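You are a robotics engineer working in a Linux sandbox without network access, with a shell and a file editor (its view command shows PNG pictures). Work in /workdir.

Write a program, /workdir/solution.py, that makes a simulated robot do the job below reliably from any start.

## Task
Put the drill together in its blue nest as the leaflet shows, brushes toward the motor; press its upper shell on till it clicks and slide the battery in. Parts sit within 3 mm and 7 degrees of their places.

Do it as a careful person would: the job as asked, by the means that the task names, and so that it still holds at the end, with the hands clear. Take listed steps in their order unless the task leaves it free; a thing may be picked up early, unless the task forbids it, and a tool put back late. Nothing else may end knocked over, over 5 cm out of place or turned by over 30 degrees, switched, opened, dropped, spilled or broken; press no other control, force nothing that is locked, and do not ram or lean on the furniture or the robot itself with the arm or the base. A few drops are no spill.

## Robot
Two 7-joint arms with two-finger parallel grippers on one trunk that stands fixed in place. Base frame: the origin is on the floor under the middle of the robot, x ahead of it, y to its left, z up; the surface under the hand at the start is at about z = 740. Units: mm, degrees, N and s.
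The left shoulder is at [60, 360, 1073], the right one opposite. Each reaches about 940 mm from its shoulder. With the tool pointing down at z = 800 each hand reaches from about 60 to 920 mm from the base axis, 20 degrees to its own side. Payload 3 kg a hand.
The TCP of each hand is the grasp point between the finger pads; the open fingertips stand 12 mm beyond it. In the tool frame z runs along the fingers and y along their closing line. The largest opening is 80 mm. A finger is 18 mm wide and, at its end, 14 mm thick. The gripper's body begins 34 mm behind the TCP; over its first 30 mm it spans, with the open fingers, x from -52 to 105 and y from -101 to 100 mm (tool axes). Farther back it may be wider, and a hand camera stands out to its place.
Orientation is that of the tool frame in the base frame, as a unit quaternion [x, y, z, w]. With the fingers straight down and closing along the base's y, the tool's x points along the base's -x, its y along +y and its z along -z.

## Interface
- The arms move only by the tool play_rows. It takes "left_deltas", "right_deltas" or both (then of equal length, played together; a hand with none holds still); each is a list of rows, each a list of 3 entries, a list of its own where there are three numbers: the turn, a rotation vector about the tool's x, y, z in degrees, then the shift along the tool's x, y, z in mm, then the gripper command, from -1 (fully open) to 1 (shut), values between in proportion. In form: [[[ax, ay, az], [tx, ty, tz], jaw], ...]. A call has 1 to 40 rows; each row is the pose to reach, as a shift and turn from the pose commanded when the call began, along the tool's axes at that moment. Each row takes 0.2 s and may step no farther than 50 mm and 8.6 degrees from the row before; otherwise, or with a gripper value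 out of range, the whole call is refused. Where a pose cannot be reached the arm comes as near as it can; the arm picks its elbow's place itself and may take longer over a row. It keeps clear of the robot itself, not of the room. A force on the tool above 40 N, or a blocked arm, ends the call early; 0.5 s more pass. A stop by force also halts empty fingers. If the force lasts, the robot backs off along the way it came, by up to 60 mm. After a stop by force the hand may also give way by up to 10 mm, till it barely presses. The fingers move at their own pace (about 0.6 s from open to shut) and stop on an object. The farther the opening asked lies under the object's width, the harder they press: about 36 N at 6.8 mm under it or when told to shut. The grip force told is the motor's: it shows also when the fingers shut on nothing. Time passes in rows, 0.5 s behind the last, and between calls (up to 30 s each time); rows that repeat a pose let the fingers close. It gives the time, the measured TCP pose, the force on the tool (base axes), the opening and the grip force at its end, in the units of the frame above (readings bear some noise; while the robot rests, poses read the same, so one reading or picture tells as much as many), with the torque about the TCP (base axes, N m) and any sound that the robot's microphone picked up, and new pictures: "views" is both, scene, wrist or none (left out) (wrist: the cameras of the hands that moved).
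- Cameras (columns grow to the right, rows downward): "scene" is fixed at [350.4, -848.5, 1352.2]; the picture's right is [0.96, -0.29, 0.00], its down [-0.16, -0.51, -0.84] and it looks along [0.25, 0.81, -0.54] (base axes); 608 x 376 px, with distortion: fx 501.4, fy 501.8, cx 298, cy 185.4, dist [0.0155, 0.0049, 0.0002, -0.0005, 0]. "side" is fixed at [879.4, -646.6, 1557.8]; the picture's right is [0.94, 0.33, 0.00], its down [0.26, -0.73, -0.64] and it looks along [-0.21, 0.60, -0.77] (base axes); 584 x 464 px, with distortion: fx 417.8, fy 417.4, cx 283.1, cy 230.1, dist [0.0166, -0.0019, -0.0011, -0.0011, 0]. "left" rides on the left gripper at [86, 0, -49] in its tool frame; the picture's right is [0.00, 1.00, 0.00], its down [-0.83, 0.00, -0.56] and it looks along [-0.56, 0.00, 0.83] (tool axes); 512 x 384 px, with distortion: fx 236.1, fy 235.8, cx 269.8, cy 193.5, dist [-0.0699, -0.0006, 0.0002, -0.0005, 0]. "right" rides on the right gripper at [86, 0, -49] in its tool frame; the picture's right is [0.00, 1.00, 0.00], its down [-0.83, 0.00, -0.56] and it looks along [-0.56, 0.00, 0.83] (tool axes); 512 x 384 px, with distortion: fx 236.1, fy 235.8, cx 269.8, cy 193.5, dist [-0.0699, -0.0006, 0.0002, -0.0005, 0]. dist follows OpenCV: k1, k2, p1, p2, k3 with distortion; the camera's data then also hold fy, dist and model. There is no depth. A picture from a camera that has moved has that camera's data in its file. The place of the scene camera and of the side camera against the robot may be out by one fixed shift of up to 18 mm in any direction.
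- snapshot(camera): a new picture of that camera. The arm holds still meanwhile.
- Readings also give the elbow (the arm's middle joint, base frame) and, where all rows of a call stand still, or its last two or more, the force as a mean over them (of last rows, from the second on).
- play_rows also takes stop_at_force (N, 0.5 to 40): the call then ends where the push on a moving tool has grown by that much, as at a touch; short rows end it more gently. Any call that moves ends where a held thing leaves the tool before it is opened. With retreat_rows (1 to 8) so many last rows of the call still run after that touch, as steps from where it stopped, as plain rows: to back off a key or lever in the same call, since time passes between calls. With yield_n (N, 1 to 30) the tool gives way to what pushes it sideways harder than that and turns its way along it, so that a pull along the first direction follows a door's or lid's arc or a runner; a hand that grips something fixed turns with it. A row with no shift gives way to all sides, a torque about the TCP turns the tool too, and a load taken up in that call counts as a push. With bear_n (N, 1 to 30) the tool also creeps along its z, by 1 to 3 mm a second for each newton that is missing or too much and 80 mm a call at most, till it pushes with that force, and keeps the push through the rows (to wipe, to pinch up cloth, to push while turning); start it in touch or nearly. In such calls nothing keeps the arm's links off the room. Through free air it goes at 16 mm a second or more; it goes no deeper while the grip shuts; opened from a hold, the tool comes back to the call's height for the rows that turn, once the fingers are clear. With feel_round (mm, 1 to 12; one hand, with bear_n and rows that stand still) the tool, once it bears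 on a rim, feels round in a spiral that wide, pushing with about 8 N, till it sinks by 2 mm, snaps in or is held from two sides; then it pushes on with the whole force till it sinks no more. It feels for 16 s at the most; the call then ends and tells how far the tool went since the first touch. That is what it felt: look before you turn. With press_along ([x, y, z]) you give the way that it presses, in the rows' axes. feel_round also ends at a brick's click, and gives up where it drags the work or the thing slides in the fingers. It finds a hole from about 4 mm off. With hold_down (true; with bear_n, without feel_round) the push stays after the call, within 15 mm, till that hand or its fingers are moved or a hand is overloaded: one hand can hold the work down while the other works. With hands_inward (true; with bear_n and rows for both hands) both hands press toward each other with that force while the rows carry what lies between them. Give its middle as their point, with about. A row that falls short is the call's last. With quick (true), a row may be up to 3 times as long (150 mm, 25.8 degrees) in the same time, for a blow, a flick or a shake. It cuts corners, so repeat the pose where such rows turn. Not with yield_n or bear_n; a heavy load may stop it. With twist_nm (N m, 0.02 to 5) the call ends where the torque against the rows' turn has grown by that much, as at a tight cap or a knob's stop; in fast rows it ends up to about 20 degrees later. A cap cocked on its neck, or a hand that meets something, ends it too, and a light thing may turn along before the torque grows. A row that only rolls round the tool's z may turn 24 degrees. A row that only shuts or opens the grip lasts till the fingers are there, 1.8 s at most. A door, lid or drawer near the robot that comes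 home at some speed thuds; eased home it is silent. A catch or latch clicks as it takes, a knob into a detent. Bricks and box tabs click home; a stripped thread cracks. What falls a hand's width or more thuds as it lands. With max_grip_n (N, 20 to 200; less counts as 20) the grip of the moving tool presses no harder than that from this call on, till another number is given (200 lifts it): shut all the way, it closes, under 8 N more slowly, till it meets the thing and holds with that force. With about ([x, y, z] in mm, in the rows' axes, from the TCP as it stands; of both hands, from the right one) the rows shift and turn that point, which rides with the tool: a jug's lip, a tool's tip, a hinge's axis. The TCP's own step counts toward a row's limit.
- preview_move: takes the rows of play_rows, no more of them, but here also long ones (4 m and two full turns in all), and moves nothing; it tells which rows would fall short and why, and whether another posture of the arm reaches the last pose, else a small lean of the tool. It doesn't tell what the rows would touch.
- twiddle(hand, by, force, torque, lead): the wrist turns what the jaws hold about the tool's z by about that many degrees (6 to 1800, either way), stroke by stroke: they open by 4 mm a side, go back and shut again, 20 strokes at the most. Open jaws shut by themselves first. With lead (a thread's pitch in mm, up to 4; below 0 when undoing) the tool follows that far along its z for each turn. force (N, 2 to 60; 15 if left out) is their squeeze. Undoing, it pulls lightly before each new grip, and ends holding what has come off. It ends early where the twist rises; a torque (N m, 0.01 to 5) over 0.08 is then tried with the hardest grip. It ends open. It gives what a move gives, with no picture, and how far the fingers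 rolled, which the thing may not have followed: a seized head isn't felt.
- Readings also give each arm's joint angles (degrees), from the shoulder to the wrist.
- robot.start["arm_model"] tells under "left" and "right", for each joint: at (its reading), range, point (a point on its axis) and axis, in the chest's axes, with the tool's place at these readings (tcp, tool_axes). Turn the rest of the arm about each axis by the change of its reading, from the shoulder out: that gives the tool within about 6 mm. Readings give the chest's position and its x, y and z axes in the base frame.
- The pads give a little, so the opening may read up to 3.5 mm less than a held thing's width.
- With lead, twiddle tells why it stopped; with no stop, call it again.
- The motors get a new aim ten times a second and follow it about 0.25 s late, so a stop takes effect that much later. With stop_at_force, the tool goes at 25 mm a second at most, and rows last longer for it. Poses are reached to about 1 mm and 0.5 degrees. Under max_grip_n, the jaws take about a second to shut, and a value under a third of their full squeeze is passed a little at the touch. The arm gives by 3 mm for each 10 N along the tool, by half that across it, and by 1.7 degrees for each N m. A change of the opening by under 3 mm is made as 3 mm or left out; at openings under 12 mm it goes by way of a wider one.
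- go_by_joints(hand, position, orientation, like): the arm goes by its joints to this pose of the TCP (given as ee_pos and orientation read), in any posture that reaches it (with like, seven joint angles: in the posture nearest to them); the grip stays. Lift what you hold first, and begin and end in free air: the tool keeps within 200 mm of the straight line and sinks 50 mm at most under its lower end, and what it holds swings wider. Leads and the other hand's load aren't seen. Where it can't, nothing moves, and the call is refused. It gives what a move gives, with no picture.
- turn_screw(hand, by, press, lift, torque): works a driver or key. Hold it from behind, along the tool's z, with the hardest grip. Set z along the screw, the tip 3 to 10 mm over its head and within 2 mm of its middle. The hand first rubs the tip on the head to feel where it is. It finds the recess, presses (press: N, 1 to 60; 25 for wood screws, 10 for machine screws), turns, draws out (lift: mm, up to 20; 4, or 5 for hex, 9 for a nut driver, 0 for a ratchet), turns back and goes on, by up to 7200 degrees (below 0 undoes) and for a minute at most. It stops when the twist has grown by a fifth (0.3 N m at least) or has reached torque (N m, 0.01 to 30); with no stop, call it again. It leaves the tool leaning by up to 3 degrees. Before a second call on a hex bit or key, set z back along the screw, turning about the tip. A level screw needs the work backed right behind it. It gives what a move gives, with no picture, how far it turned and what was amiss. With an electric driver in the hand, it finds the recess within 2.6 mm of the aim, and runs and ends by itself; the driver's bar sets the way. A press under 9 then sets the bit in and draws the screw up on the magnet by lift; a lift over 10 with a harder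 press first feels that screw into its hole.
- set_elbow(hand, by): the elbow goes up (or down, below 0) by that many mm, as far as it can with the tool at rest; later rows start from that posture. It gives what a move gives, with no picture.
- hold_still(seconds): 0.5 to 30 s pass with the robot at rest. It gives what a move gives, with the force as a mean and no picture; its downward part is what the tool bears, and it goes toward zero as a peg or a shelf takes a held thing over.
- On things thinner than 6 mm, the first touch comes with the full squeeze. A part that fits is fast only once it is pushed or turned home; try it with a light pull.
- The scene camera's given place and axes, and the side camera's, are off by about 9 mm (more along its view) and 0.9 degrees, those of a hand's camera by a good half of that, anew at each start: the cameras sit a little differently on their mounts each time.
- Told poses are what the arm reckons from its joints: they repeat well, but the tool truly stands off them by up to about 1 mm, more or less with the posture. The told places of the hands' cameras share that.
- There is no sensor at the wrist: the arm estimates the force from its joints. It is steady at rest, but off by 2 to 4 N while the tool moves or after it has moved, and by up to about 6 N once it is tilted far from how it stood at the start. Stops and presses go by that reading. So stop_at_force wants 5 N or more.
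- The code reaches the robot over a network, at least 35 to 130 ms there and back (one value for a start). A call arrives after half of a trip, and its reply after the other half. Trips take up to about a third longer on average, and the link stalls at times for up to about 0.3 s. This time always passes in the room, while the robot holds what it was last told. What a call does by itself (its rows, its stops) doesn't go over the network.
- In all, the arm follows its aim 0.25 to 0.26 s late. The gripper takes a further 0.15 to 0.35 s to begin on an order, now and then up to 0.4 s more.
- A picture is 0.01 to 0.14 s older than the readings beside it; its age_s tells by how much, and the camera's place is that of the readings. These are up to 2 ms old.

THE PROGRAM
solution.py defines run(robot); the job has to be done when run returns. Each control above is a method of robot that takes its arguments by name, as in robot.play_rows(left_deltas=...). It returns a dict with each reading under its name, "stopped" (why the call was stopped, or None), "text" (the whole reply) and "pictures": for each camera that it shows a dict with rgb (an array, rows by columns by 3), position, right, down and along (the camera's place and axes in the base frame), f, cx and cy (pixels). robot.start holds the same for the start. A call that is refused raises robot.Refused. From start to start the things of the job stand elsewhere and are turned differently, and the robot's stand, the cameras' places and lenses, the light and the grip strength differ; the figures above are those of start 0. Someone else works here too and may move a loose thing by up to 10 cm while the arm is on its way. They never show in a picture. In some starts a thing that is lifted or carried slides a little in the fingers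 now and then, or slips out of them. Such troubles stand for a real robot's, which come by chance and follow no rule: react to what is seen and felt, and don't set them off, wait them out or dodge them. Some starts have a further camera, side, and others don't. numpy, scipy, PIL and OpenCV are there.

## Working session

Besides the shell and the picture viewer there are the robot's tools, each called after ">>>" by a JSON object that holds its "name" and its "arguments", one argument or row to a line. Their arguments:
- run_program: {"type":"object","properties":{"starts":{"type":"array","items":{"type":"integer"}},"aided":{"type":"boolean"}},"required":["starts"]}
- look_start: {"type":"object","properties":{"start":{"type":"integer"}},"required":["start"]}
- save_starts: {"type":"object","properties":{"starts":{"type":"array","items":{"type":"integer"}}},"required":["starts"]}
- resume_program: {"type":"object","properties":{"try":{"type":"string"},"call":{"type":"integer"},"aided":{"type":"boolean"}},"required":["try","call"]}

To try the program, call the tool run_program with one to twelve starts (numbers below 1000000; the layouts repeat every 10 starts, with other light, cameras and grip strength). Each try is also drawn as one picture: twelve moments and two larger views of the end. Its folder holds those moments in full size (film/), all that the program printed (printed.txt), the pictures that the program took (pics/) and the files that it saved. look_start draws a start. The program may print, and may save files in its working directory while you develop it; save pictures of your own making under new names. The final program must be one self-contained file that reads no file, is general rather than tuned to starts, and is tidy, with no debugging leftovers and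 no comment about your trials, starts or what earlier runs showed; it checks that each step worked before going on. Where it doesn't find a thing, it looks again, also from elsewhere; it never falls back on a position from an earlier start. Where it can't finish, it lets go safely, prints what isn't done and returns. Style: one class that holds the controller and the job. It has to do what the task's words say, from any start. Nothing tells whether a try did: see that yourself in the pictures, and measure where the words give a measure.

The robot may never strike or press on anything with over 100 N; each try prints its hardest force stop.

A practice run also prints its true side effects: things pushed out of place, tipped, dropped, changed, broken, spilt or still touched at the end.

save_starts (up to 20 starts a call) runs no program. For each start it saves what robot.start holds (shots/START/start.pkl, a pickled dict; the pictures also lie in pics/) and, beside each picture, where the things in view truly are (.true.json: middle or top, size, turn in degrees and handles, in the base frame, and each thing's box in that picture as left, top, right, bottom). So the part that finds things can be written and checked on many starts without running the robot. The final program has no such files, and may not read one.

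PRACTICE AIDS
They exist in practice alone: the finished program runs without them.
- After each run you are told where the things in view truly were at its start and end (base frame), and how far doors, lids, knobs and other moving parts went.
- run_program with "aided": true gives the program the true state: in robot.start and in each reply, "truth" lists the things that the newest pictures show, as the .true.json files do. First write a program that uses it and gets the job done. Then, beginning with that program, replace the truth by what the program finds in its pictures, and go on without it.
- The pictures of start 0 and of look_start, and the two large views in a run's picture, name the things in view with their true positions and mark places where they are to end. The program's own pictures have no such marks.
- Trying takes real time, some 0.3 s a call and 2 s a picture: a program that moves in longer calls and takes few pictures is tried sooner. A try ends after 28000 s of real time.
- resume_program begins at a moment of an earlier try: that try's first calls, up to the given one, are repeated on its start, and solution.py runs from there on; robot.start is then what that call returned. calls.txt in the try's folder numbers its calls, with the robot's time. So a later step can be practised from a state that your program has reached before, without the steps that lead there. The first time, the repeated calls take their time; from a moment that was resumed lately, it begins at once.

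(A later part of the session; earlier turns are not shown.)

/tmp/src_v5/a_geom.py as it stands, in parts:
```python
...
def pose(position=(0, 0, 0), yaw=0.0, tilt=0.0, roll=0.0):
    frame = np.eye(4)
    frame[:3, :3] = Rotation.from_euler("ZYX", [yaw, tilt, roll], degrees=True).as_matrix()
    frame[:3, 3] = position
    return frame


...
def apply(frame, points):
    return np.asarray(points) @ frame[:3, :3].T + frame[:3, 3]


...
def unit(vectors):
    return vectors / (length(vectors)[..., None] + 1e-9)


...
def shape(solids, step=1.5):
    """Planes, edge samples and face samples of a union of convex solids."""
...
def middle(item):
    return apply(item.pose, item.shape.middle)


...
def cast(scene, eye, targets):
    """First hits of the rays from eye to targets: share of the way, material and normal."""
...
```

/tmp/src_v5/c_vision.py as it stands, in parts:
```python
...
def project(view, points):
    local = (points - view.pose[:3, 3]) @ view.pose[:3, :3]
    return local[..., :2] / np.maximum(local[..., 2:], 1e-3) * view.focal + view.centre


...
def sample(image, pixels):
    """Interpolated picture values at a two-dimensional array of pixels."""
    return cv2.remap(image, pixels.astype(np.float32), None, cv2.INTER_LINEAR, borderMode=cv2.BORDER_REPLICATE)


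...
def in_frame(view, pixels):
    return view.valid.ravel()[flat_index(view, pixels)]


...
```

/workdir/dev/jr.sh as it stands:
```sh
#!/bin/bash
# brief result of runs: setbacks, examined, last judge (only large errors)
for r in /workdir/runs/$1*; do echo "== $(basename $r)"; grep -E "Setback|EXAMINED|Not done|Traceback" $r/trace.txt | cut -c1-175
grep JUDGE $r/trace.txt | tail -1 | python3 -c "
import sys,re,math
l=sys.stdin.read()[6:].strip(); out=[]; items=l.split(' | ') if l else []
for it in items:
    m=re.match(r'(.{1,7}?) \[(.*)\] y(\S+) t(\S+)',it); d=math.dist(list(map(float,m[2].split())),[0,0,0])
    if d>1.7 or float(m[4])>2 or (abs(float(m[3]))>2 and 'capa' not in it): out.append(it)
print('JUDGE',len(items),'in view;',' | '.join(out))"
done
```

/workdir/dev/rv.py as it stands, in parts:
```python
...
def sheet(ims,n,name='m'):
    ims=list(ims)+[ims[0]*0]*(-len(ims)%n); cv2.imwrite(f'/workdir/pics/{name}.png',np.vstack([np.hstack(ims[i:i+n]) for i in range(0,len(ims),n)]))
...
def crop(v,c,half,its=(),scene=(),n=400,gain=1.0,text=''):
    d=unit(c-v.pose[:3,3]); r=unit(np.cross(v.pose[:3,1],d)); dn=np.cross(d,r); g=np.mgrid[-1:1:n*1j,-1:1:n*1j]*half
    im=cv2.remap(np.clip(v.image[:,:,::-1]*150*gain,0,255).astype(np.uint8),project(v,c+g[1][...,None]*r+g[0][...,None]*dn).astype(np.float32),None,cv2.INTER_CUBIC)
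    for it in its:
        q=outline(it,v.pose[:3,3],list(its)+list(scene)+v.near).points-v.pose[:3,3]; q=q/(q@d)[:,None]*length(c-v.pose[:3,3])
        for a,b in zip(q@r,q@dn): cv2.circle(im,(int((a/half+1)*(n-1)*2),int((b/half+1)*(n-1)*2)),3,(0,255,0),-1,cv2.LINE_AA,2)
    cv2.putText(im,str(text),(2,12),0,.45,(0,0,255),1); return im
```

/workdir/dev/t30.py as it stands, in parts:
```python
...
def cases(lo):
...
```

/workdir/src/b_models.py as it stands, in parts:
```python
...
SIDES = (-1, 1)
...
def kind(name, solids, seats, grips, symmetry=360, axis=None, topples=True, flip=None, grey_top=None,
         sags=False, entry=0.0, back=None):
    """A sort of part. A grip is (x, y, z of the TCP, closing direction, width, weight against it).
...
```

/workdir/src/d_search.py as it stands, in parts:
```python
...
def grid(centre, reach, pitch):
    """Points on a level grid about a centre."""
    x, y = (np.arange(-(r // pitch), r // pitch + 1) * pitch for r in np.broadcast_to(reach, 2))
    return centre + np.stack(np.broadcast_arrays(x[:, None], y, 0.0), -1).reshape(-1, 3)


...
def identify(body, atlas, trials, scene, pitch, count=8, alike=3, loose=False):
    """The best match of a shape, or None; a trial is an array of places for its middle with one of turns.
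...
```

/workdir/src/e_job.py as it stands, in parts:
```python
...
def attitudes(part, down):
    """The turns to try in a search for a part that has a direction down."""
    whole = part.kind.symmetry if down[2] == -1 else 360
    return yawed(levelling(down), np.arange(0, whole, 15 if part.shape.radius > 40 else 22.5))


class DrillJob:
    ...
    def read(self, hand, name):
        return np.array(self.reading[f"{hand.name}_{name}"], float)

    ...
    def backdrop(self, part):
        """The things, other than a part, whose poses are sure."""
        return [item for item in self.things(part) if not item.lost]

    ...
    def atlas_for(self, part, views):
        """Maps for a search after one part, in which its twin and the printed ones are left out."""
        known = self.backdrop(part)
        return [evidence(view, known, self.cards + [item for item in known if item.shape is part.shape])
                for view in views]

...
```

>>> {"name": "run_program", "arguments": {
  "starts": [46,47,48,49,50,51],
  "aided": true
}}

```text
start 46: the program ran to its end; ended at 1717 s after 475 calls; force stops 0; side effects: none; picture: runs/032_start46/film.png
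truly, at the start (base frame, mm): gear unit with chuck middle [768.0, 187.0, 760.0], turned -89.0 degrees; drill motor middle [594.0, 199.0, 758.0], turned 60.0 degrees; brass brush holder middle [752.0, -161.0, 752.0], turned 18.0 degrees; brass brush holder middle [922.0, 159.0, 752.0], turned -159.0 degrees; dust filter middle [667.0, 192.0, 753.0], turned -162.0 degrees; red speed slide middle [458.0, -82.0, 751.0], turned 169.0 degrees; white work light middle [419.0, -42.0, 751.0], turned 56.0 degrees; yellow reversing lever middle [770.0, -88.0, 751.0], turned -140.0 degrees; belt clip middle [535.0, 176.0, 751.0], turned 96.0 degrees; trigger switch middle [413.0, 136.0, 756.0], turned -144.0 degrees; blue capacitor middle [554.0, -221.0, 755.0], turned -149.0 degrees; green control board middle [655.0, 75.0, 756.0], turned 82.0 degrees; grey terminal block middle [641.0, -223.0, 755.0], turned -105.0 degrees; drill battery middle [418.0, -159.0, 764.0], turned 117.0 degrees; upper drill shell middle [595.0, -366.0, 752.0], turned 70.0 degrees; lower drill shell middle [637.0, -84.0, 758.0], turned -90.0 degrees
truly, at the end (base frame, mm): gear unit with chuck middle [698.0, -7.0, 770.0], turned -90.0 degrees; drill motor middle [699.0, -105.0, 770.0], turned -89.0 degrees; brass brush holder middle [714.0, -124.0, 770.0], turned 90.0 degrees; brass brush holder middle [685.0, -125.0, 770.0], turned -90.0 degrees; dust filter middle [700.0, -146.0, 770.0], turned 90.0 degrees; red speed slide middle [726.0, -42.0, 770.0], turned -90.0 degrees; white work light middle [671.0, -33.0, 770.0], turned 90.0 degrees; yellow reversing lever middle [657.0, -67.0, 770.0], turned 11.0 degrees; belt clip middle [580.0, -135.0, 770.0], turned -170.0 degrees; trigger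 switch middle [413.0, 136.0, 756.0], turned -144.0 degrees; blue capacitor middle [670.0, -92.0, 756.0], turned -140.0 degrees; green control board middle [604.0, -105.0, 770.0], turned -79.0 degrees; grey terminal block middle [592.0, -107.0, 769.0], turned -80.0 degrees; drill battery middle [418.0, -159.0, 764.0], turned 117.0 degrees; upper drill shell middle [595.0, -366.0, 752.0], turned 70.0 degrees
Setback: there is no way to take the capacitor.
Setback: there is no way to take the capacitor.
Setback: there is no way to take the capacitor.
Setback: there is no way to take the capacitor.
Setback: there is no way to take the capacitor.
Setback: there is no way to take the capacitor.
Setback: there is no way to take the capacitor.
Not done: the capacitor is not in its place; the trigger switch is not in its place; the upper shell is not in its place; the battery is not in its place.
cpu 1715 real 2892 robot 1717 calls 475

start 47: the program ran to its end; ended at 1719 s after 617 calls; force stops 0; side effects: none; picture: runs/032_start47/film.png
truly, at the start (base frame, mm): gear unit with chuck middle [765.0, 269.0, 760.0], turned -80.0 degrees; drill motor middle [799.0, 61.0, 758.0], turned -114.0 degrees; brass brush holder middle [571.0, 312.0, 752.0], turned 81.0 degrees; brass brush holder middle [416.0, 51.0, 752.0], turned 46.0 degrees; dust filter middle [482.0, 196.0, 753.0], turned 17.0 degrees; red speed slide middle [481.0, 87.0, 751.0], turned 60.0 degrees; white work light middle [434.0, 139.0, 751.0], turned 141.0 degrees; yellow reversing lever middle [527.0, 248.0, 751.0], turned 1.0 degrees; belt clip middle [696.0, 353.0, 751.0], turned -119.0 degrees; trigger switch middle [689.0, 254.0, 756.0], turned 165.0 degrees; blue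 capacitor middle [830.0, 252.0, 755.0], turned 41.0 degrees; green control board middle [434.0, -118.0, 756.0], turned 140.0 degrees; grey terminal block middle [721.0, -125.0, 755.0], turned -3.0 degrees; drill battery middle [555.0, -244.0, 764.0], turned 169.0 degrees; upper drill shell middle [712.0, -265.0, 752.0], turned 21.0 degrees; lower drill shell middle [637.0, 16.0, 758.0], turned -90.0 degrees
truly, at the end (base frame, mm): gear unit with chuck middle [699.0, 94.0, 770.0], turned -90.0 degrees; drill motor middle [699.0, -4.0, 770.0], turned -89.0 degrees; brass brush holder middle [714.0, -23.0, 770.0], turned 90.0 degrees; brass brush holder middle [685.0, -24.0, 770.0], turned -89.0 degrees; dust filter middle [700.0, -45.0, 770.0], turned 90.0 degrees; red speed slide middle [727.0, 59.0, 770.0], turned -90.0 degrees; white work light middle [672.0, 69.0, 770.0], turned 91.0 degrees; yellow reversing lever middle [658.0, 34.0, 769.0], turned 10.0 degrees; belt clip middle [581.0, -34.0, 770.0], turned -170.0 degrees; trigger switch middle [640.0, 15.0, 770.0], turned -80.0 degrees; green control board middle [604.0, -4.0, 770.0], turned -80.0 degrees; grey terminal block middle [591.0, -6.0, 769.0], turned -79.0 degrees; drill battery middle [550.0, -14.0, 770.0], turned -80.0 degrees; upper drill shell middle [637.0, 17.0, 782.0], turned -90.0 degrees
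Setback: the gear unit slipped out of the fingers.
Setback: the terminal block slipped out of the fingers.
Setback: the capacitor slipped out of the fingers.
Setback: the trigger switch slipped out of the fingers.
Setback: the upper shell slipped out of the fingers.
Setback: the battery slipped out of the fingers.
Setback: the battery slipped out of the fingers.
The drill is together.
cpu 449 real 1556 robot 1719 calls 617

start 48: the program ran to its end; ended at 2089 s after 601 calls; force stops 0; side effects: none; picture: runs/032_start48/film.png
truly, at the start (base frame, mm): gear unit with chuck middle [817.0, 233.0, 760.0], turned -37.0 degrees; drill motor middle [759.0, 78.0, 758.0], turned 7.0 degrees; brass brush holder middle [766.0, -216.0, 752.0], turned -62.0 degrees; brass brush holder middle [606.0, 201.0, 752.0], turned -16.0 degrees; dust filter middle [659.0, 120.0, 753.0], turned 164.0 degrees; red speed slide middle [483.0, 87.0, 751.0], turned -174.0 degrees; white work light middle [788.0, 135.0, 751.0], turned -143.0 degrees; yellow reversing lever middle [417.0, 256.0, 751.0], turned 3.0 degrees; belt clip middle [470.0, 206.0, 751.0], turned -32.0 degrees; trigger switch middle [391.0, 82.0, 756.0], turned 33.0 degrees; blue capacitor middle [787.0, -23.0, 755.0], turned 55.0 degrees; green control board middle [699.0, -178.0, 756.0], turned 170.0 degrees; grey terminal block middle [718.0, -362.0, 755.0], turned 44.0 degrees; drill battery middle [437.0, -207.0, 764.0], turned 26.0 degrees; upper drill shell middle [588.0, -319.0, 752.0], turned 11.0 degrees; lower drill shell middle [637.0, -84.0, 758.0], turned -90.0 degrees
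truly, at the end (base frame, mm): gear unit with chuck middle [699.0, -8.0, 770.0], turned -90.0 degrees; drill motor middle [700.0, -105.0, 770.0], turned -90.0 degrees; brass brush holder middle [714.0, -125.0, 770.0], turned 90.0 degrees; brass brush holder middle [685.0, -125.0, 770.0], turned -90.0 degrees; dust filter middle [700.0, -147.0, 770.0], turned -89.0 degrees; red speed slide middle [727.0, -42.0, 770.0], turned -90.0 degrees; white work light middle [671.0, -33.0, 770.0], turned 90.0 degrees; yellow reversing lever middle [658.0, -67.0, 769.0], turned 10.0 degrees; belt clip middle [580.0, -136.0, 770.0], turned -170.0 degrees; trigger switch middle [391.0, 82.0, 756.0], turned 33.0 degrees; blue capacitor middle [1042.0, 280.0, 746.0], turned -175.0 degrees; green control board middle [604.0, -105.0, 770.0], turned -80.0 degrees; grey terminal block middle [591.0, -107.0, 769.0], turned 100.0 degrees; drill battery middle [438.0, -207.0, 764.0], turned 26.0 degrees; upper drill shell middle [588.0, -319.0, 752.0], turned 11.0 degrees
Setback: there is no way to take the capacitor.
Setback: there is no way to take the capacitor.
Setback: there is no way to take the capacitor.
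Setback: there is no way to take the capacitor.
Setback: there is no way to take the capacitor.
Setback: there is no way to take the capacitor.
Setback: there is no way to take the capacitor.
Not done: the capacitor is not in its place; the trigger switch is not in its place; the upper shell is not in its place; the battery is not in its place.
cpu 771 real 2009 robot 2089 calls 601

start 49: the program ran to its end; ended at 1243 s after 311 calls; force stops 0; side effects: none; picture: runs/032_start49/film.png
truly, at the start (base frame, mm): gear unit with chuck middle [774.0, 172.0, 760.0], turned 85.0 degrees; drill motor middle [792.0, -4.0, 758.0], turned -92.0 degrees; brass brush holder middle [504.0, 129.0, 752.0], turned 70.0 degrees; brass brush holder middle [662.0, 237.0, 752.0], turned 33.0 degrees; dust filter middle [475.0, 175.0, 753.0], turned -52.0 degrees; red speed slide middle [759.0, 58.0, 751.0], turned -72.0 degrees; white work light middle [575.0, 171.0, 751.0], turned 147.0 degrees; yellow reversing lever middle [478.0, 254.0, 751.0], turned 107.0 degrees; belt clip middle [677.0, 143.0, 751.0], turned -143.0 degrees; trigger switch middle [419.0, 38.0, 756.0], turned -50.0 degrees; blue capacitor middle [660.0, -249.0, 755.0], turned -67.0 degrees; green control board middle [720.0, -247.0, 756.0], turned 160.0 degrees; grey terminal block middle [751.0, -23.0, 755.0], turned -80.0 degrees; drill battery middle [502.0, -312.0, 764.0], turned -35.0 degrees; upper drill shell middle [694.0, -393.0, 752.0], turned 104.0 degrees; lower drill shell middle [637.0, -84.0, 758.0], turned -90.0 degrees
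truly, at the end (base frame, mm): gear unit with chuck middle [774.0, 172.0, 760.0], turned 85.0 degrees; drill motor middle [792.0, -4.0, 758.0], turned -92.0 degrees; brass brush holder middle [346.0, -57.0, 747.0], turned -147.0 degrees; brass brush holder middle [662.0, 237.0, 752.0], turned 33.0 degrees; dust filter middle [475.0, 175.0, 753.0], turned -52.0 degrees; red speed slide middle [759.0, 58.0, 751.0], turned -72.0 degrees; white work light middle [575.0, 171.0, 751.0], turned 147.0 degrees; yellow reversing lever middle [478.0, 254.0, 751.0], turned 107.0 degrees; belt clip middle [677.0, 143.0, 751.0], turned -143.0 degrees; trigger switch middle [419.0, 38.0, 756.0], turned -50.0 degrees; blue capacitor middle [660.0, -249.0, 755.0], turned -67.0 degrees; green control board middle [720.0, -247.0, 756.0], turned 160.0 degrees; grey terminal block middle [751.0, -23.0, 755.0], turned -80.0 degrees; drill battery middle [419.0, -199.0, 774.0], turned 99.0 degrees; upper drill shell middle [694.0, -393.0, 752.0], turned 104.0 degrees
Setback: the brush holder is not to be found.
Setback: the fingers met something on the way to the battery.
Setback: the fingers met something on the way to the battery.
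Setback: the fingers met something on the way to the battery.
Setback: the fingers met something on the way to the battery.
Setback: the fingers met something on the way to the battery.
Setback: the battery is not where it was.
Not done: the brush holder is not in its place; the brush holder is not in its place; the dust filter is not in its place; the reversing lever is not in its place; the work light is not in its place; the speed slide is not in its place; the belt clip is not in its place; the motor is not in its place; the gear unit is not in its place; the terminal block is not in its place; the control board is not in its place; the capacitor is not in its place; the trigger switch is not in its place; the upper shell is not in its place; the battery is not in its place.
cpu 608 real 1648 robot 1243 calls 311

start 50: the program ran to its end; ended at 2221 s after 764 calls; force stops 0; side effects: none; picture: runs/032_start50/film.png
truly, at the start (base frame, mm): gear unit with chuck middle [822.0, 245.0, 760.0], turned -173.0 degrees; drill motor middle [768.0, 60.0, 758.0], turned -47.0 degrees; brass brush holder middle [658.0, 156.0, 752.0], turned 26.0 degrees; brass brush holder middle [881.0, 162.0, 752.0], turned 150.0 degrees; dust filter middle [786.0, -43.0, 753.0], turned 67.0 degrees; red speed slide middle [469.0, 2.0, 751.0], turned -161.0 degrees; white work light middle [567.0, 199.0, 751.0], turned 72.0 degrees; yellow reversing lever middle [499.0, 132.0, 751.0], turned 116.0 degrees; belt clip middle [710.0, 128.0, 751.0], turned -167.0 degrees; trigger switch middle [502.0, 246.0, 756.0], turned 122.0 degrees; blue capacitor middle [615.0, 105.0, 755.0], turned -46.0 degrees; green control board middle [781.0, -106.0, 756.0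], turned 65.0 degrees; grey terminal block middle [629.0, -236.0, 755.0], turned 25.0 degrees; drill battery middle [404.0, -141.0, 764.0], turned -146.0 degrees; upper drill shell middle [702.0, -358.0, 752.0], turned -6.0 degrees; lower drill shell middle [637.0, -84.0, 758.0], turned -90.0 degrees
truly, at the end (base frame, mm): gear unit with chuck middle [698.0, -7.0, 770.0], turned -90.0 degrees; drill motor middle [699.0, -105.0, 770.0], turned -89.0 degrees; brass brush holder middle [713.0, -124.0, 770.0], turned 90.0 degrees; dust filter middle [699.0, -146.0, 770.0], turned 90.0 degrees; red speed slide middle [726.0, -42.0, 770.0], turned -90.0 degrees; white work light middle [672.0, -33.0, 770.0], turned 90.0 degrees; yellow reversing lever middle [658.0, -67.0, 769.0], turned 10.0 degrees; belt clip middle [580.0, -135.0, 770.0], turned -169.0 degrees; trigger switch middle [640.0, -86.0, 770.0], turned -80.0 degrees; blue capacitor middle [618.0, -102.0, 769.0], turned -116.0 degrees; green control board middle [604.0, -104.0, 770.0], turned -80.0 degrees; grey terminal block middle [591.0, -107.0, 769.0], turned 100.0 degrees; drill battery middle [549.0, -115.0, 770.0], turned -80.0 degrees; upper drill shell middle [637.0, -84.0, 782.0], turned -90.0 degrees
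Setback: the motor slipped out of the fingers.
Setback: the gear unit slipped out of the fingers.
Setback: the control board is not where it was.
Setback: the control board slipped out of the fingers.
Setback: the trigger switch slipped out of the fingers.
Setback: the upper shell slipped out of the fingers.
Setback: the battery slipped out of the fingers.
The drill is together.
cpu 583 real 1887 robot 2221 calls 764

start 51: the program ran to its end; ended at 912 s after 212 calls; force stops 0; side effects: none; picture: runs/032_start51/film.png
truly, at the start (base frame, mm): gear unit with chuck middle [812.0, 172.0, 760.0], turned 37.0 degrees; drill motor middle [854.0, -47.0, 758.0], turned -84.0 degrees; brass brush holder middle [658.0, 97.0, 752.0], turned 88.0 degrees; brass brush holder middle [714.0, 54.0, 752.0], turned 149.0 degrees; dust filter middle [419.0, 7.0, 753.0], turned 9.0 degrees; red speed slide middle [522.0, 23.0, 751.0], turned -19.0 degrees; white work light middle [833.0, -127.0, 751.0], turned 156.0 degrees; yellow reversing lever middle [423.0, -46.0, 751.0], turned 20.0 degrees; belt clip middle [458.0, -222.0, 751.0], turned -54.0 degrees; trigger switch middle [615.0, 120.0, 756.0], turned -88.0 degrees; blue capacitor middle [724.0, 109.0, 755.0], turned 88.0 degrees; green control board middle [833.0, 86.0, 756.0], turned 57.0 degrees; grey terminal block middle [767.0, 78.0, 755.0], turned 39.0 degrees; drill battery middle [558.0, -303.0, 764.0], turned 57.0 degrees; upper drill shell middle [762.0, -393.0, 752.0], turned 96.0 degrees; lower drill shell middle [687.0, -134.0, 758.0], turned -90.0 degrees
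truly, at the end (base frame, mm): gear unit with chuck middle [812.0, 172.0, 760.0], turned 37.0 degrees; drill motor middle [854.0, -47.0, 758.0], turned -84.0 degrees; brass brush holder middle [434.0, 109.0, 800.0], turned -152.0 degrees; brass brush holder middle [714.0, 54.0, 752.0], turned 149.0 degrees; dust filter middle [419.0, 7.0, 753.0], turned 9.0 degrees; red speed slide middle [522.0, 23.0, 751.0], turned -19.0 degrees; white work light middle [833.0, -127.0, 751.0], turned 156.0 degrees; yellow reversing lever middle [423.0, -46.0, 751.0], turned 20.0 degrees; belt clip middle [458.0, -222.0, 751.0], turned -54.0 degrees; trigger switch middle [615.0, 120.0, 756.0], turned -88.0 degrees; blue capacitor middle [724.0, 109.0, 755.0], turned 88.0 degrees; green control board middle [833.0, 86.0, 756.0], turned 57.0 degrees; grey terminal block middle [767.0, 78.0, 755.0], turned 39.0 degrees; drill battery middle [442.0, 120.0, 764.0], turned -34.0 degrees; upper drill shell middle [762.0, -393.0, 752.0], turned 96.0 degrees
Setback: the fingers met something on the way to the battery.
Setback: the fingers met something on the way to the battery.
Setback: the fingers met something on the way to the battery.
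Setback: the fingers met something on the way to the battery.
Setback: the fingers met something on the way to the battery.
Setback: the fingers met something on the way to the battery.
Setback: the fingers met something on the way to the battery.
Not done: the brush holder is not in its place; the brush holder is not in its place; the dust filter is not in its place; the reversing lever is not in its place; the work light is not in its place; the speed slide is not in its place; the belt clip is not in its place; the motor is not in its place; the gear unit is not in its place; the terminal block is not in its place; the control board is not in its place; the capacitor is not in its place; the trigger switch is not in its place; the upper shell is not in its place; the battery is not in its place.
cpu 476 real 1322 robot 912 calls 212
```

```bash
cd /workdir; for r in 49 51; do echo == $r; grep -E "INJECT|Setback|EXAMINED|PLAN" runs/032_start$r/trace.txt | cut -c1-165 | head -40; done
```

```text
== 49
#46 PLAN brush holder right cost 1 at [505 128 766 154 0 -0] w 12 25   cpu 121 t 136
#52 INJECT brush holder row 13 [695 16 832]
Setback: the brush holder slipped out of the fingers.
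#58 EXAMINED brush holder [718 15 753] up [1.00 0.00 -0.00] yaw -126 score 0.61 truth [([662.0, 237.0, 752.0], 33.0, 0), ([718.0, 15.0, 752.0], -13.0, 90)] cpu 137
#59 PLAN brush holder right cost 5 at [718 15 762 112 0 -0] w 24 37  to [460 -40 755 112 0 -0] cpu 146 t 173
#73 EXAMINED brush holder [460 -41 746] up [-0.00 -1.00 -0.00] yaw 111 score 0.79 truth [([662.0, 237.0, 752.0], 33.0, 0)] cpu 157
#74 PLAN brush holder right cost 14 at [458 -42 757 21 -12 -0] w 12 25 battery to [490 -315 803 111 78 0] cpu 158 t 236
#91 EXAMINED brush holder [492 -324 800] up [0.00 -0.00 -1.00] yaw -68 score 0.33 truth [([662.0, 237.0, 752.0], 33.0, 0)] cpu 172
#103 EXAMINED brush holder [491 -324 800] up [-0.02 0.00 -1.00] yaw -69 score 0.24 truth [([662.0, 237.0, 752.0], 33.0, 0)] cpu 186
#135 EXAMINED brush holder [491 -324 800] up [0.00 0.00 -1.00] yaw -68 score 0.30 truth [([662.0, 237.0, 752.0], 33.0, 0)] cpu 218
#139 EXAMINED brush holder [570 -543 745] up [-0.88 0.31 -0.37] yaw -162 score 0.16 truth [([662.0, 237.0, 752.0], 33.0, 0)] cpu 241
#140 PLAN battery right cost 15 at [494 -324 775 55 50 0] w 50 63  to [411 -113 775 55 50 -0] cpu 254 t 489
Setback: there is no way to take the brush holder.
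#195 EXAMINED brush holder [410 -113 800] up [-0.00 -0.00 -1.00] yaw 112 score 0.16 truth [([662.0, 237.0, 752.0], 33.0, 0)] cpu 309
#199 EXAMINED brush holder [559 -516 741] up [0.91 -0.33 0.26] yaw -124 score 0.13 truth [([662.0, 237.0, 752.0], 33.0, 0)] cpu 344
Setback: the brush holder is not to be found.
#245 EXAMINED brush holder [408 -114 800] up [0.00 0.00 -1.00] yaw -67 score 0.19 truth [([662.0, 237.0, 752.0], 33.0, 0)] cpu 390
#249 EXAMINED brush holder [559 -517 741] up [-0.54 -0.82 -0.17] yaw 58 score 0.14 truth [([662.0, 237.0, 752.0], 33.0, 0)] cpu 427
#250 PLAN battery right cost 12 at [411 -113 775 55 50 -0] w 50 63  to [407 -191 775 -35 50 -0] cpu 458 t 907
#264 PLAN battery left cost 0 at [407 -191 772 -215 0 0] w 50 63  to [407 -191 772 -215 0 0] cpu 477 t 986
Setback: the fingers met something on the way to the battery.
#268 PLAN battery left cost 0 at [408 -192 772 -35 -0 0] w 50 63  to [407 -191 772 -35 0 0] cpu 495 t 998
Setback: the fingers met something on the way to the battery.
#272 PLAN battery left cost 3 at [408 -193 774 -35 12 0] w 50 63  to [407 -191 774 -35 12 0] cpu 513 t 1027
Setback: the fingers met something on the way to the battery.
#276 PLAN battery left cost 3 at [408 -193 773 -215 -12 -0] w 50 63  to [407 -191 774 -215 -12 0] cpu 531 t 1051
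Setback: the fingers met something on the way to the battery.
#282 PLAN battery right cost 6 at [408 -192 775 145 -22 -0] w 50 63  to [407 -191 775 145 -22 0] cpu 549 t 1106
Setback: the fingers met something on the way to the battery.
#288 PLAN battery left cost 6 at [408 -192 774 -215 -22 -0] w 50 63  to [407 -191 775 -215 -22 0] cpu 570 t 1144
Setback: the battery is not where it was.
#297 EXAMINED battery [421 -201 764] up [0.00 -0.03 -1.00] yaw 54 score 0.66 truth [([421.0, -201.0, 764.0], -125.0, 0)] cpu 593
#298 PLAN battery right cost 11 at [432 -209 769 144 -24 -0] w 43 56  to [425 -199 787 9 68 0] cpu 606 t 1181
== 51
#46 PLAN brush holder right cost 1 at [661 97 766 177 0 -0] w 12 25   cpu 121 t 135
#52 INJECT brush holder row 9 [717 21 832]
Setback: the brush holder slipped out of the fingers.
#58 EXAMINED brush holder [735 38 746] up [-1.00 -0.00 0.00] yaw 33 score 0.68 truth [([714.0, 54.0, 752.0], 149.0, 0)] cpu 136
#59 PLAN brush holder right cost 22 at [734 39 759 163 24 -0] w 24 30  to [479 -20 759 163 24 0] cpu 144 t 171
#73 EXAMINED brush holder [481 -20 746] up [0.00 -1.00 -0.00] yaw 162 score 0.83 truth [([480.0, -20.0, 746.0], -6.0, 90), ([714.0, 54.0, 752.0], 149.0, 0)] cpu 155
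#74 PLAN brush holder right cost 14 at [480 -23 756 72 -12 0] w 12 25 battery to [566 -303 803 117 78 0] cpu 156 t 230
#91 EXAMINED brush holder [570 -312 800] up [-0.00 -0.00 -1.00] yaw -61 score 0.31 truth [([569.0, -312.0, 800.0], -62.0, 180), ([714.0, 54.0, 752.0], 149.0, 0)] cpu
#92 PLAN battery right cost 15 at [571 -312 775 -33 50 0] w 50 63  to [533 111 775 -33 50 -0] cpu 188 t 299
Setback: there is no way to take the brush holder.
#144 EXAMINED brush holder [533 113 800] up [0.00 -0.00 -1.00] yaw 117 score 0.17 truth [([530.0, 112.0, 800.0], -62.0, 180), ([714.0, 54.0, 752.0], 149.0, 0)] cpu 2
#150 EXAMINED brush holder [602 -568 741] up [0.94 0.17 -0.28] yaw 60 score 0.12 truth [([530.0, 112.0, 800.0], -62.0, 180), ([714.0, 54.0, 752.0], 149.0, 0)] cpu 26
#153 PLAN battery left cost 14 at [533 111 775 -33 50 -0] w 50 63  to [431 107 775 -123 50 0] cpu 284 t 568
#165 PLAN battery left cost 0 at [431 107 772 -123 0 0] w 50 63  to [431 107 772 -123 0 0] cpu 308 t 595
Setback: the fingers met something on the way to the battery.
#171 PLAN battery right cost 0 at [433 106 772 56 -0 -0] w 50 63  to [431 107 772 56 0 0] cpu 331 t 654
Setback: the fingers met something on the way to the battery.
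#177 PLAN battery left cost 3 at [433 107 773 -124 12 0] w 50 63  to [431 107 774 -124 12 0] cpu 354 t 692
Setback: the fingers met something on the way to the battery.
#183 PLAN battery right cost 3 at [433 106 774 56 -12 -0] w 50 63  to [431 107 774 56 -12 0] cpu 376 t 731
Setback: the fingers met something on the way to the battery.
#189 PLAN battery left cost 4 at [433 107 772 56 0 -0] w 50 63  to [431 107 772 56 0 0] cpu 397 t 767
Setback: the fingers met something on the way to the battery.
#195 PLAN battery right cost 5 at [434 108 774 56 12 -0] w 50 63  to [431 107 774 56 12 -0] cpu 421 t 805
Setback: the fingers met something on the way to the battery.
#201 PLAN battery left cost 5 at [433 107 773 -124 -12 0] w 50 63  to [431 107 774 -124 -12 0] cpu 451 t 850
Setback: the fingers met something on the way to the battery.
#207 PLAN battery right cost 5 at [434 107 772 236 -0 0] w 50 63  to [431 107 772 236 0 0] cpu 475 t 890
Setback: the fingers met something on the way to the battery.
```

```bash
cd /workdir && for r in 46 47 48 50; do echo == $r; grep -E "INJECT|Setback|EXAMINED" runs/032_start$r/trace.txt | grep -v slipped | sed -E 's/ cpu.*//; s/yaw \S+ //; s/\.0([,\]])/\1/g' | cut -c1-130 | awk '/no way/{n++} n<2' ; done; dev/jr.sh 032 | grep JUDGE
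```

```text
== 46
Setback: the brush holder stands otherwise than it seemed.
#89 INJECT brush holder row 7 [757 -105 832]
#95 EXAMINED brush holder [756 -103 743] up [-0.66 0.02 -0.75] score 0.31 truth [([755.0, -106.0, 752.0], 48.0, 0), ([685.0, -125.
#119 EXAMINED brush holder [436 -167 794] up [1.00 0.00 0.00] score 0.41 truth [([685.0, -125.0, 770.0], -90.0, 0)]
#137 EXAMINED brush holder [433 -151 800] up [0.00 -0.00 1.00] score 0.32 truth [([685.0, -125.0, 770.0], -90.0, 0)]
#174 INJECT dust filter row 3 [458 33 832]
#180 EXAMINED dust filter [462 30 754] up [0.00 0.00 1.00] score 0.62 truth [([462.0, 29.0, 753.0], -171.0, 0)]
#242 INJECT speed slide row 12 [628 10 832]
#248 EXAMINED speed slide [635 13 758] up [0.00 -0.00 1.00] score 0.57 truth [([635.0, 12.0, 757.0], -124.0, 0)]
#270 INJECT belt clip row 13 [521 -8 832]
#276 EXAMINED belt clip [532 -15 757] up [0.00 -0.00 1.00] score 0.31 truth [([531.0, -16.0, 757.0], 153.0, 0)]
#321 INJECT gear unit row 10 [762 49 832]
#327 EXAMINED gear unit [763 43 762] up [0.01 0.00 1.00] score 0.43 truth [([763.0, 43.0, 761.0], -89.0, 1)]
#351 INJECT terminal block row 3 [625 -215 835]
#357 EXAMINED terminal block [629 -212 745] up [-0.00 1.00 0.00] score 0.51 truth [([628.0, -213.0, 744.0], -104.0, 90)]
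#377 EXAMINED terminal block [435 -151 803] up [0.00 0.00 1.00] score 0.44 truth [([434.0, -152.0, 803.0], -149.0, 0)]
#419 INJECT capacitor row 13 [672 -104 835]
#425 EXAMINED capacitor [670 -91 757] up [0.98 -0.00 0.21] score 0.33 truth [([670.0, -92.0, 756.0], -140.0, 86)]
Setback: there is no way to take the capacitor.
#429 EXAMINED capacitor [670 -90 758] up [1.00 0.00 0.07] score 0.46 truth [([670.0, -92.0, 756.0], -140.0, 86)]
== 47
#53 INJECT brush holder row 9 [521 -40 832]
#59 EXAMINED brush holder [531 -45 758] up [-0.00 0.00 1.00] score 0.58 truth [([531.0, -45.0, 758.0], 1.0, 0)]
#109 INJECT dust filter row 2 [479 194 832]
#117 EXAMINED dust filter [485 196 754] up [0.00 0.00 1.00] score 0.53 truth [([484.0, 196.0, 753.0], 18.0, 0)]
#148 INJECT reversing lever row 6 [576 201 832]
#154 EXAMINED reversing lever [579 193 751] up [0.00 -0.00 1.00] score 0.59 truth [([578.0, 193.0, 751.0], 4.0, 0)]
Setback: the speed slide stands otherwise than it seemed.
#267 INJECT motor row 5 [494 26 832]
#273 EXAMINED motor [436 19 759] up [0.00 -0.00 1.00] score 0.56 truth [([435.0, 19.0, 758.0], -110.0, 37)]
#296 INJECT gear unit row 5 [763 223 832]
#302 EXAMINED gear unit [764 196 761] up [-0.00 -0.00 1.00] score 0.45 truth [([763.0, 195.0, 761.0], -82.0, 1)]
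#331 INJECT terminal block row 3 [703 -119 835]
#337 EXAMINED terminal block [709 -110 745] up [-0.00 1.00 0.00] score 0.54 truth [([708.0, -110.0, 744.0], -11.0, 90)]
#352 EXAMINED terminal block [441 1 745] up [-0.00 1.00 0.00] score 0.50 truth [([440.0, 1.0, 744.0], -11.0, 90)]
#376 EXAMINED terminal block [558 -226 803] up [0.00 -0.00 1.00] score 0.44 truth [([557.0, -226.0, 803.0], -102.0, 0)]
#422 INJECT capacitor row 7 [757 200 835]
#428 EXAMINED capacitor [733 205 746] up [1.00 0.01 0.00] score 0.77 truth [([733.0, 204.0, 747.0], 47.0, 90)]
#448 EXAMINED capacitor [556 -228 802] up [0.00 0.00 1.00] score 0.62 truth [([556.0, -228.0, 803.0], -125.0, 0)]
#474 INJECT trigger switch row 1 [679 257 821]
#480 EXAMINED trigger switch [683 254 756] up [-0.00 -0.00 1.00] score 0.71 truth [([683.0, 253.0, 756.0], 167.0, 0)]
#517 INJECT upper shell row 1 [739 -278 802]
#523 EXAMINED upper shell [713 -267 753] up [-0.00 -0.00 1.00] score 0.85 truth [([713.0, -266.0, 752.0], 21.0, 0)]
#558 INJECT battery row 7 [542 -174 839]
#564 EXAMINED battery [548 -186 764] up [-0.00 -0.00 1.00] score 0.72 truth [([547.0, -186.0, 764.0], -160.0, 0)]
#579 EXAMINED battery [497 -106 764] up [-0.00 0.00 1.00] score 0.78 truth [([496.0, -106.0, 764.0], -120.0, 0)]
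== 48
#52 INJECT brush holder row 11 [714 63 832]
#58 EXAMINED brush holder [718 59 759] up [-0.00 0.00 1.00] score 0.64 truth [([718.0, 59.0, 758.0], -48.0, 0)]
#136 INJECT work light row 9 [678 53 832]
#142 EXAMINED work light [674 51 757] up [0.00 -0.00 1.00] score 0.66 truth [([673.0, 51.0, 757.0], 165.0, 0)]
#167 INJECT speed slide row 3 [484 87 832]
#175 EXAMINED speed slide [483 87 751] up [-0.00 -0.00 1.00] score 0.80 truth [([483.0, 87.0, 751.0], -174.0, 0)]
#204 INJECT belt clip row 1 [478 200 815]
#212 EXAMINED belt clip [443 226 746] up [0.00 1.00 -0.00] score 0.34 truth [([442.0, 226.0, 746.0], -34.0, 90)]
#235 EXAMINED belt clip [443 -221 799] up [-0.00 -0.00 1.00] score 0.29 truth [([442.0, -221.0, 798.0], -33.0, 0)]
#247 EXAMINED belt clip [443 -221 799] up [-0.00 -0.00 1.00] score 0.29 truth [([442.0, -221.0, 798.0], -33.0, 0)]
#251 EXAMINED belt clip [567 -262 770] up [0.00 -1.00 -0.00] score 0.14 truth [([442.0, -221.0, 798.0], -33.0, 0)]
#283 EXAMINED belt clip [769 -523 748] up [-0.37 0.33 -0.87] score 0.28 truth [([442.0, -221.0, 798.0], -33.0, 0)]
#287 EXAMINED belt clip [671 -512 746] up [-0.00 -1.00 0.00] score 0.17 truth [([442.0, -221.0, 798.0], -33.0, 0)]
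#311 INJECT motor row 12 [739 -55 832]
#329 EXAMINED motor [813 -18 759] up [0.00 0.00 1.00] score 0.36 truth [([813.0, -18.0, 758.0], -70.0, 167)]
#367 INJECT gear unit row 8 [787 126 832]
#373 EXAMINED gear unit [744 75 762] up [-0.00 0.00 1.00] score 0.43 truth [([744.0, 75.0, 761.0], -56.0, 163)]
#398 INJECT terminal block row 4 [693 -335 835]
#404 EXAMINED terminal block [687 -328 755] up [-0.00 -0.00 1.00] score 0.47 truth [([687.0, -327.0, 755.0], 50.0, 0)]
#425 INJECT control board row 2 [700 -176 834]
#431 EXAMINED control board [735 -188 744] up [-0.00 -1.00 -0.00] score 0.24 truth [([739.0, -188.0, 747.0], 67.0, 93)]
#443 EXAMINED control board [739 -189 748] up [0.16 0.99 -0.06] score 0.71 truth [([739.0, -188.0, 747.0], 67.0, 93)]
#458 EXAMINED control board [441 0 744] up [-0.00 1.00 -0.00] score 0.82 truth [([440.0, 1.0, 744.0], 67.0, 90)]
#478 EXAMINED control board [445 -221 804] up [-0.00 -0.00 1.00] score 0.66 truth [([445.0, -221.0, 804.0], 22.0, 0)]
Setback: the capacitor is not where it was.
#521 EXAMINED capacitor [693 -125 780] up [1.00 -0.01 -0.00] score 0.04 truth [([1042.0, 280.0, 746.0], -175.0, 90)]
#551 EXAMINED capacitor [1044 280 746] up [1.00 -0.00 0.03] score 0.86 truth [([1042.0, 280.0, 746.0], -175.0, 90)]
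Setback: there is no way to take the capacitor.
#555 EXAMINED capacitor [1045 281 745] up [1.00 0.01 0.03] score 0.86 truth [([1042.0, 280.0, 746.0], -175.0, 90)]
== 50
Setback: the brush holder stands otherwise than it seemed.
#69 INJECT brush holder row 6 [503 -125 832]
#87 EXAMINED brush holder [440 -91 747] up [-0.00 -1.00 -0.00] score 0.83 truth [([440.0, -91.0, 747.0], 0.0, 90)]
Setback: the battery is not where it was.
#113 EXAMINED battery [331 -94 764] up [0.00 -0.00 1.00] score 0.71 truth [([331.0, -94.0, 764.0], -151.0, 0)]
#129 EXAMINED brush holder [458 59 747] up [-0.00 -1.00 -0.00] score 0.88 truth [([458.0, 59.0, 747.0], 0.0, 90)]
#152 EXAMINED brush holder [324 -79 800] up [0.00 0.00 1.00] score 0.31 truth [([324.0, -79.0, 800.0], -1.0, 0)]
#182 INJECT brush holder row 10 [642 13 832]
#188 EXAMINED brush holder [636 -6 759] up [0.00 -0.00 1.00] score 0.62 truth [([685.0, -124.0, 770.0], -90.0, 0)]
#244 INJECT reversing lever row 11 [578 57 832]
#250 EXAMINED reversing lever [584 52 757] up [0.00 0.00 1.00] score 0.68 truth [([584.0, 52.0, 757.0], 57.0, 0)]
#272 INJECT work light row 1 [567 198 814]
#280 EXAMINED work light [576 194 746] up [-0.00 1.00 0.00] score 0.43 truth [([576.0, 194.0, 745.0], 89.0, 90)]
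#301 EXAMINED work light [323 -81 799] up [-0.00 0.00 1.00] score 0.56 truth [([323.0, -81.0, 798.0], 90.0, 0)]
#349 INJECT belt clip row 12 [570 -24 832]
#355 EXAMINED belt clip [571 -31 758] up [0.00 -0.00 1.00] score 0.31 truth [([571.0, -30.0, 757.0], -169.0, 0)]
#383 INJECT motor row 9 [746 -58 832]
#403 EXAMINED motor [810 -101 759] up [0.01 0.01 1.00] score 0.43 truth [([810.0, -101.0, 758.0], -161.0, 80)]
#440 INJECT gear unit row 5 [818 192 832]
#446 EXAMINED gear unit [817 149 761] up [-0.00 -0.00 1.00] score 0.35 truth [([817.0, 150.0, 761.0], -157.0, 77)]
#458 EXAMINED gear unit [817 150 761] up [0.00 -0.00 1.00] score 0.39 truth [([817.0, 150.0, 761.0], -157.0, 77)]
Setback: the control board is not where it was.
#508 EXAMINED control board [791 -140 753] up [-1.00 -0.00 -0.00] score -0.03 truth [([802.0, -156.0, 744.0], 41.0, 90)]
#520 EXAMINED control board [802 -157 744] up [0.00 1.00 -0.00] score 0.82 truth [([802.0, -156.0, 744.0], 41.0, 90)]
#535 EXAMINED control board [440 -0 745] up [0.00 -1.00 -0.00] score 0.83 truth [([439.0, 0.0, 744.0], 40.0, 90)]
#553 EXAMINED control board [323 -81 804] up [0.00 -0.00 1.00] score 0.66 truth [([323.0, -81.0, 804.0], 40.0, 0)]
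#561 INJECT control board row 7 [413 -105 834]
#569 EXAMINED control board [423 -110 757] up [-0.00 0.00 1.00] score 0.91 truth [([423.0, -110.0, 756.0], -14.0, 0)]
#624 INJECT trigger switch row 2 [492 255 835]
#632 EXAMINED trigger switch [501 246 756] up [-0.00 -0.00 1.00] score 0.64 truth [([501.0, 246.0, 756.0], 122.0, 0)]
#669 INJECT upper shell row 3 [719 -382 835]
#675 EXAMINED upper shell [699 -358 752] up [-0.00 -0.00 1.00] score 0.88 truth [([699.0, -358.0, 752.0], -6.0, 0)]
#709 INJECT battery row 2 [324 -81 839]
#717 EXAMINED battery [337 -96 764] up [0.00 0.00 1.00] score 0.76 truth [([337.0, -96.0, 764.0], -149.0, 0)]
JUDGE 0 in view; 
JUDGE 14 in view; motor [0.1 -0.0 0.0] y1 t43 | reversi [-0.9 0.6 -0.9] y-0 t3 | battery [0.2 1.9 -0.1] y-0 t0
JUDGE 0 in view; 
JUDGE 0 in view; 
JUDGE 14 in view; gear un [-0.9 -1.0 0.0] y0 t68 | motor [-0.1 0.1 0.0] y1 t90 | reversi [-0.9 0.5 -0.9] y0 t5
JUDGE 0 in view; 
```

```bash
cd /workdir && export OMP_NUM_THREADS=1 OPENBLAS_NUM_THREADS=1 && cat > /tmp/v.py <<'E'
__name__='x'
exec(open('/workdir/dev/t30.py').read())
ims=[]; keep=[]
for run,n,job,part,views,c,R,ok,s,t in cases(32):
    if s<0.3 or not part.kind.grey_top or abs(R[2,2])>0.5: continue
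    scene=job.backdrop(part); atlas=job.atlas_for(part,views)
    item=identify(part.shape,atlas,[(grid(c,2,2),attitudes(part,d)) for d in part.kind.downs[1:5]],[job.table]+scene,2,4,4)
    out=[]
    for view, side in product(views, SIDES):
        points = apply(item.pose, grid(np.array([0, 0, (1 + side) * item.shape.middle[2]]), 2.5, 1.25))
        eye, pixels = view.pose[:3, 3], project(view, points)
        facing = side * item.pose[:3, 2] @ unit(eye - points[0])
        if facing > 0.1:
            colours = sample(view.image, pixels[None])[0] + 0.01
            out.append('%d f%.2f vis%d sat%.2f'%(side,facing,in_frame(view, pixels).all() and cast(scene + view.near, eye, points)[0].min() > 0.99,np.percentile(1 - colours.min(1) / colours.max(1), 25)))
    print(run,n,part.kind.name[:5],out)
    if run[-2:] in ('49','51'): ims+=[crop(v,c,20,n=200,gain=1.5,text=run[-2:]+' %d'%n) for v in views]
sheet(ims,6)
E
python3 /tmp/v.py
```

```text
032_start46 119 brush ['-1 f0.32 vis1 sat0.49', '-1 f0.63 vis1 sat0.73']
032_start46 425 capac ['1 f0.44 vis0 sat0.70', '-1 f0.13 vis0 sat0.28', '-1 f0.34 vis0 sat0.03']
032_start46 429 capac ['1 f0.29 vis0 sat0.20', '-1 f0.21 vis0 sat0.30', '-1 f0.22 vis0 sat0.02']
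032_start46 433 capac ['1 f0.29 vis0 sat0.23', '-1 f0.21 vis0 sat0.28', '-1 f0.22 vis0 sat0.03']
032_start46 437 capac ['1 f0.29 vis0 sat0.20', '-1 f0.21 vis0 sat0.28', '-1 f0.22 vis0 sat0.04']
032_start46 441 capac ['1 f0.28 vis0 sat0.20', '-1 f0.21 vis0 sat0.28', '-1 f0.23 vis0 sat0.01']
032_start46 445 capac ['1 f0.29 vis0 sat0.23', '-1 f0.21 vis0 sat0.34', '-1 f0.22 vis0 sat0.03']
032_start46 449 capac ['1 f0.29 vis1 sat0.22', '-1 f0.21 vis0 sat0.29', '-1 f0.21 vis0 sat0.03']
032_start46 453 capac ['1 f0.29 vis0 sat0.21', '-1 f0.21 vis0 sat0.31', '-1 f0.21 vis0 sat0.03']
032_start46 457 capac ['1 f0.29 vis0 sat0.24', '-1 f0.22 vis0 sat0.29', '-1 f0.21 vis0 sat0.02']
032_start46 461 capac ['1 f0.30 vis0 sat0.21', '-1 f0.19 vis0 sat0.30', '-1 f0.20 vis0 sat0.04']
032_start46 465 capac ['1 f0.30 vis0 sat0.18', '-1 f0.21 vis0 sat0.31', '-1 f0.21 vis0 sat0.04']
032_start46 469 capac ['1 f0.29 vis0 sat0.24', '-1 f0.20 vis0 sat0.31', '-1 f0.22 vis0 sat0.04']
032_start46 473 capac ['1 f0.30 vis1 sat0.16', '-1 f0.21 vis0 sat0.32', '-1 f0.20 vis0 sat0.04']
032_start47 428 capac ['-1 f0.50 vis1 sat0.61', '1 f0.18 vis1 sat0.03']
032_start48 551 capac ['1 f0.70 vis0 sat0.08', '-1 f0.28 vis1 sat0.01']
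032_start48 555 capac ['1 f0.60 vis0 sat0.08', '-1 f0.28 vis1 sat0.02']
032_start48 559 capac ['1 f0.59 vis0 sat0.22', '-1 f0.29 vis1 sat0.03']
032_start48 563 capac ['1 f0.61 vis0 sat0.09', '-1 f0.27 vis1 sat0.02']
032_start48 567 capac ['1 f0.61 vis0 sat0.25', '-1 f0.28 vis1 sat0.01']
032_start48 571 capac ['1 f0.60 vis0 sat0.01', '-1 f0.29 vis1 sat0.01']
032_start48 575 capac ['1 f0.61 vis0 sat0.05', '-1 f0.28 vis1 sat0.02']
032_start48 579 capac ['1 f0.60 vis0 sat0.17', '-1 f0.28 vis1 sat0.02']
032_start48 583 capac ['1 f0.60 vis0 sat0.23', '-1 f0.27 vis1 sat0.01']
032_start48 587 capac ['1 f0.60 vis0 sat0.18', '-1 f0.29 vis1 sat0.02']
032_start48 591 capac ['1 f0.61 vis0 sat0.10', '-1 f0.28 vis1 sat0.01']
032_start48 595 capac ['1 f0.60 vis0 sat0.15', '-1 f0.30 vis1 sat0.01']
032_start48 599 capac ['1 f0.60 vis0 sat0.09', '-1 f0.29 vis1 sat0.02']
032_start49 58 brush ['-1 f0.37 vis1 sat0.28', '-1 f0.45 vis1 sat0.39', '1 f0.37 vis1 sat0.32']
032_start49 73 brush ['-1 f0.60 vis1 sat0.54']
032_start50 87 brush ['-1 f0.63 vis1 sat0.42']
032_start50 129 brush ['1 f0.40 vis1 sat0.54', '-1 f0.33 vis1 sat0.31']
032_start51 58 brush ['-1 f0.55 vis1 sat0.69', '-1 f0.48 vis1 sat0.64']
032_start51 73 brush ['-1 f0.62 vis1 sat0.56']
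```

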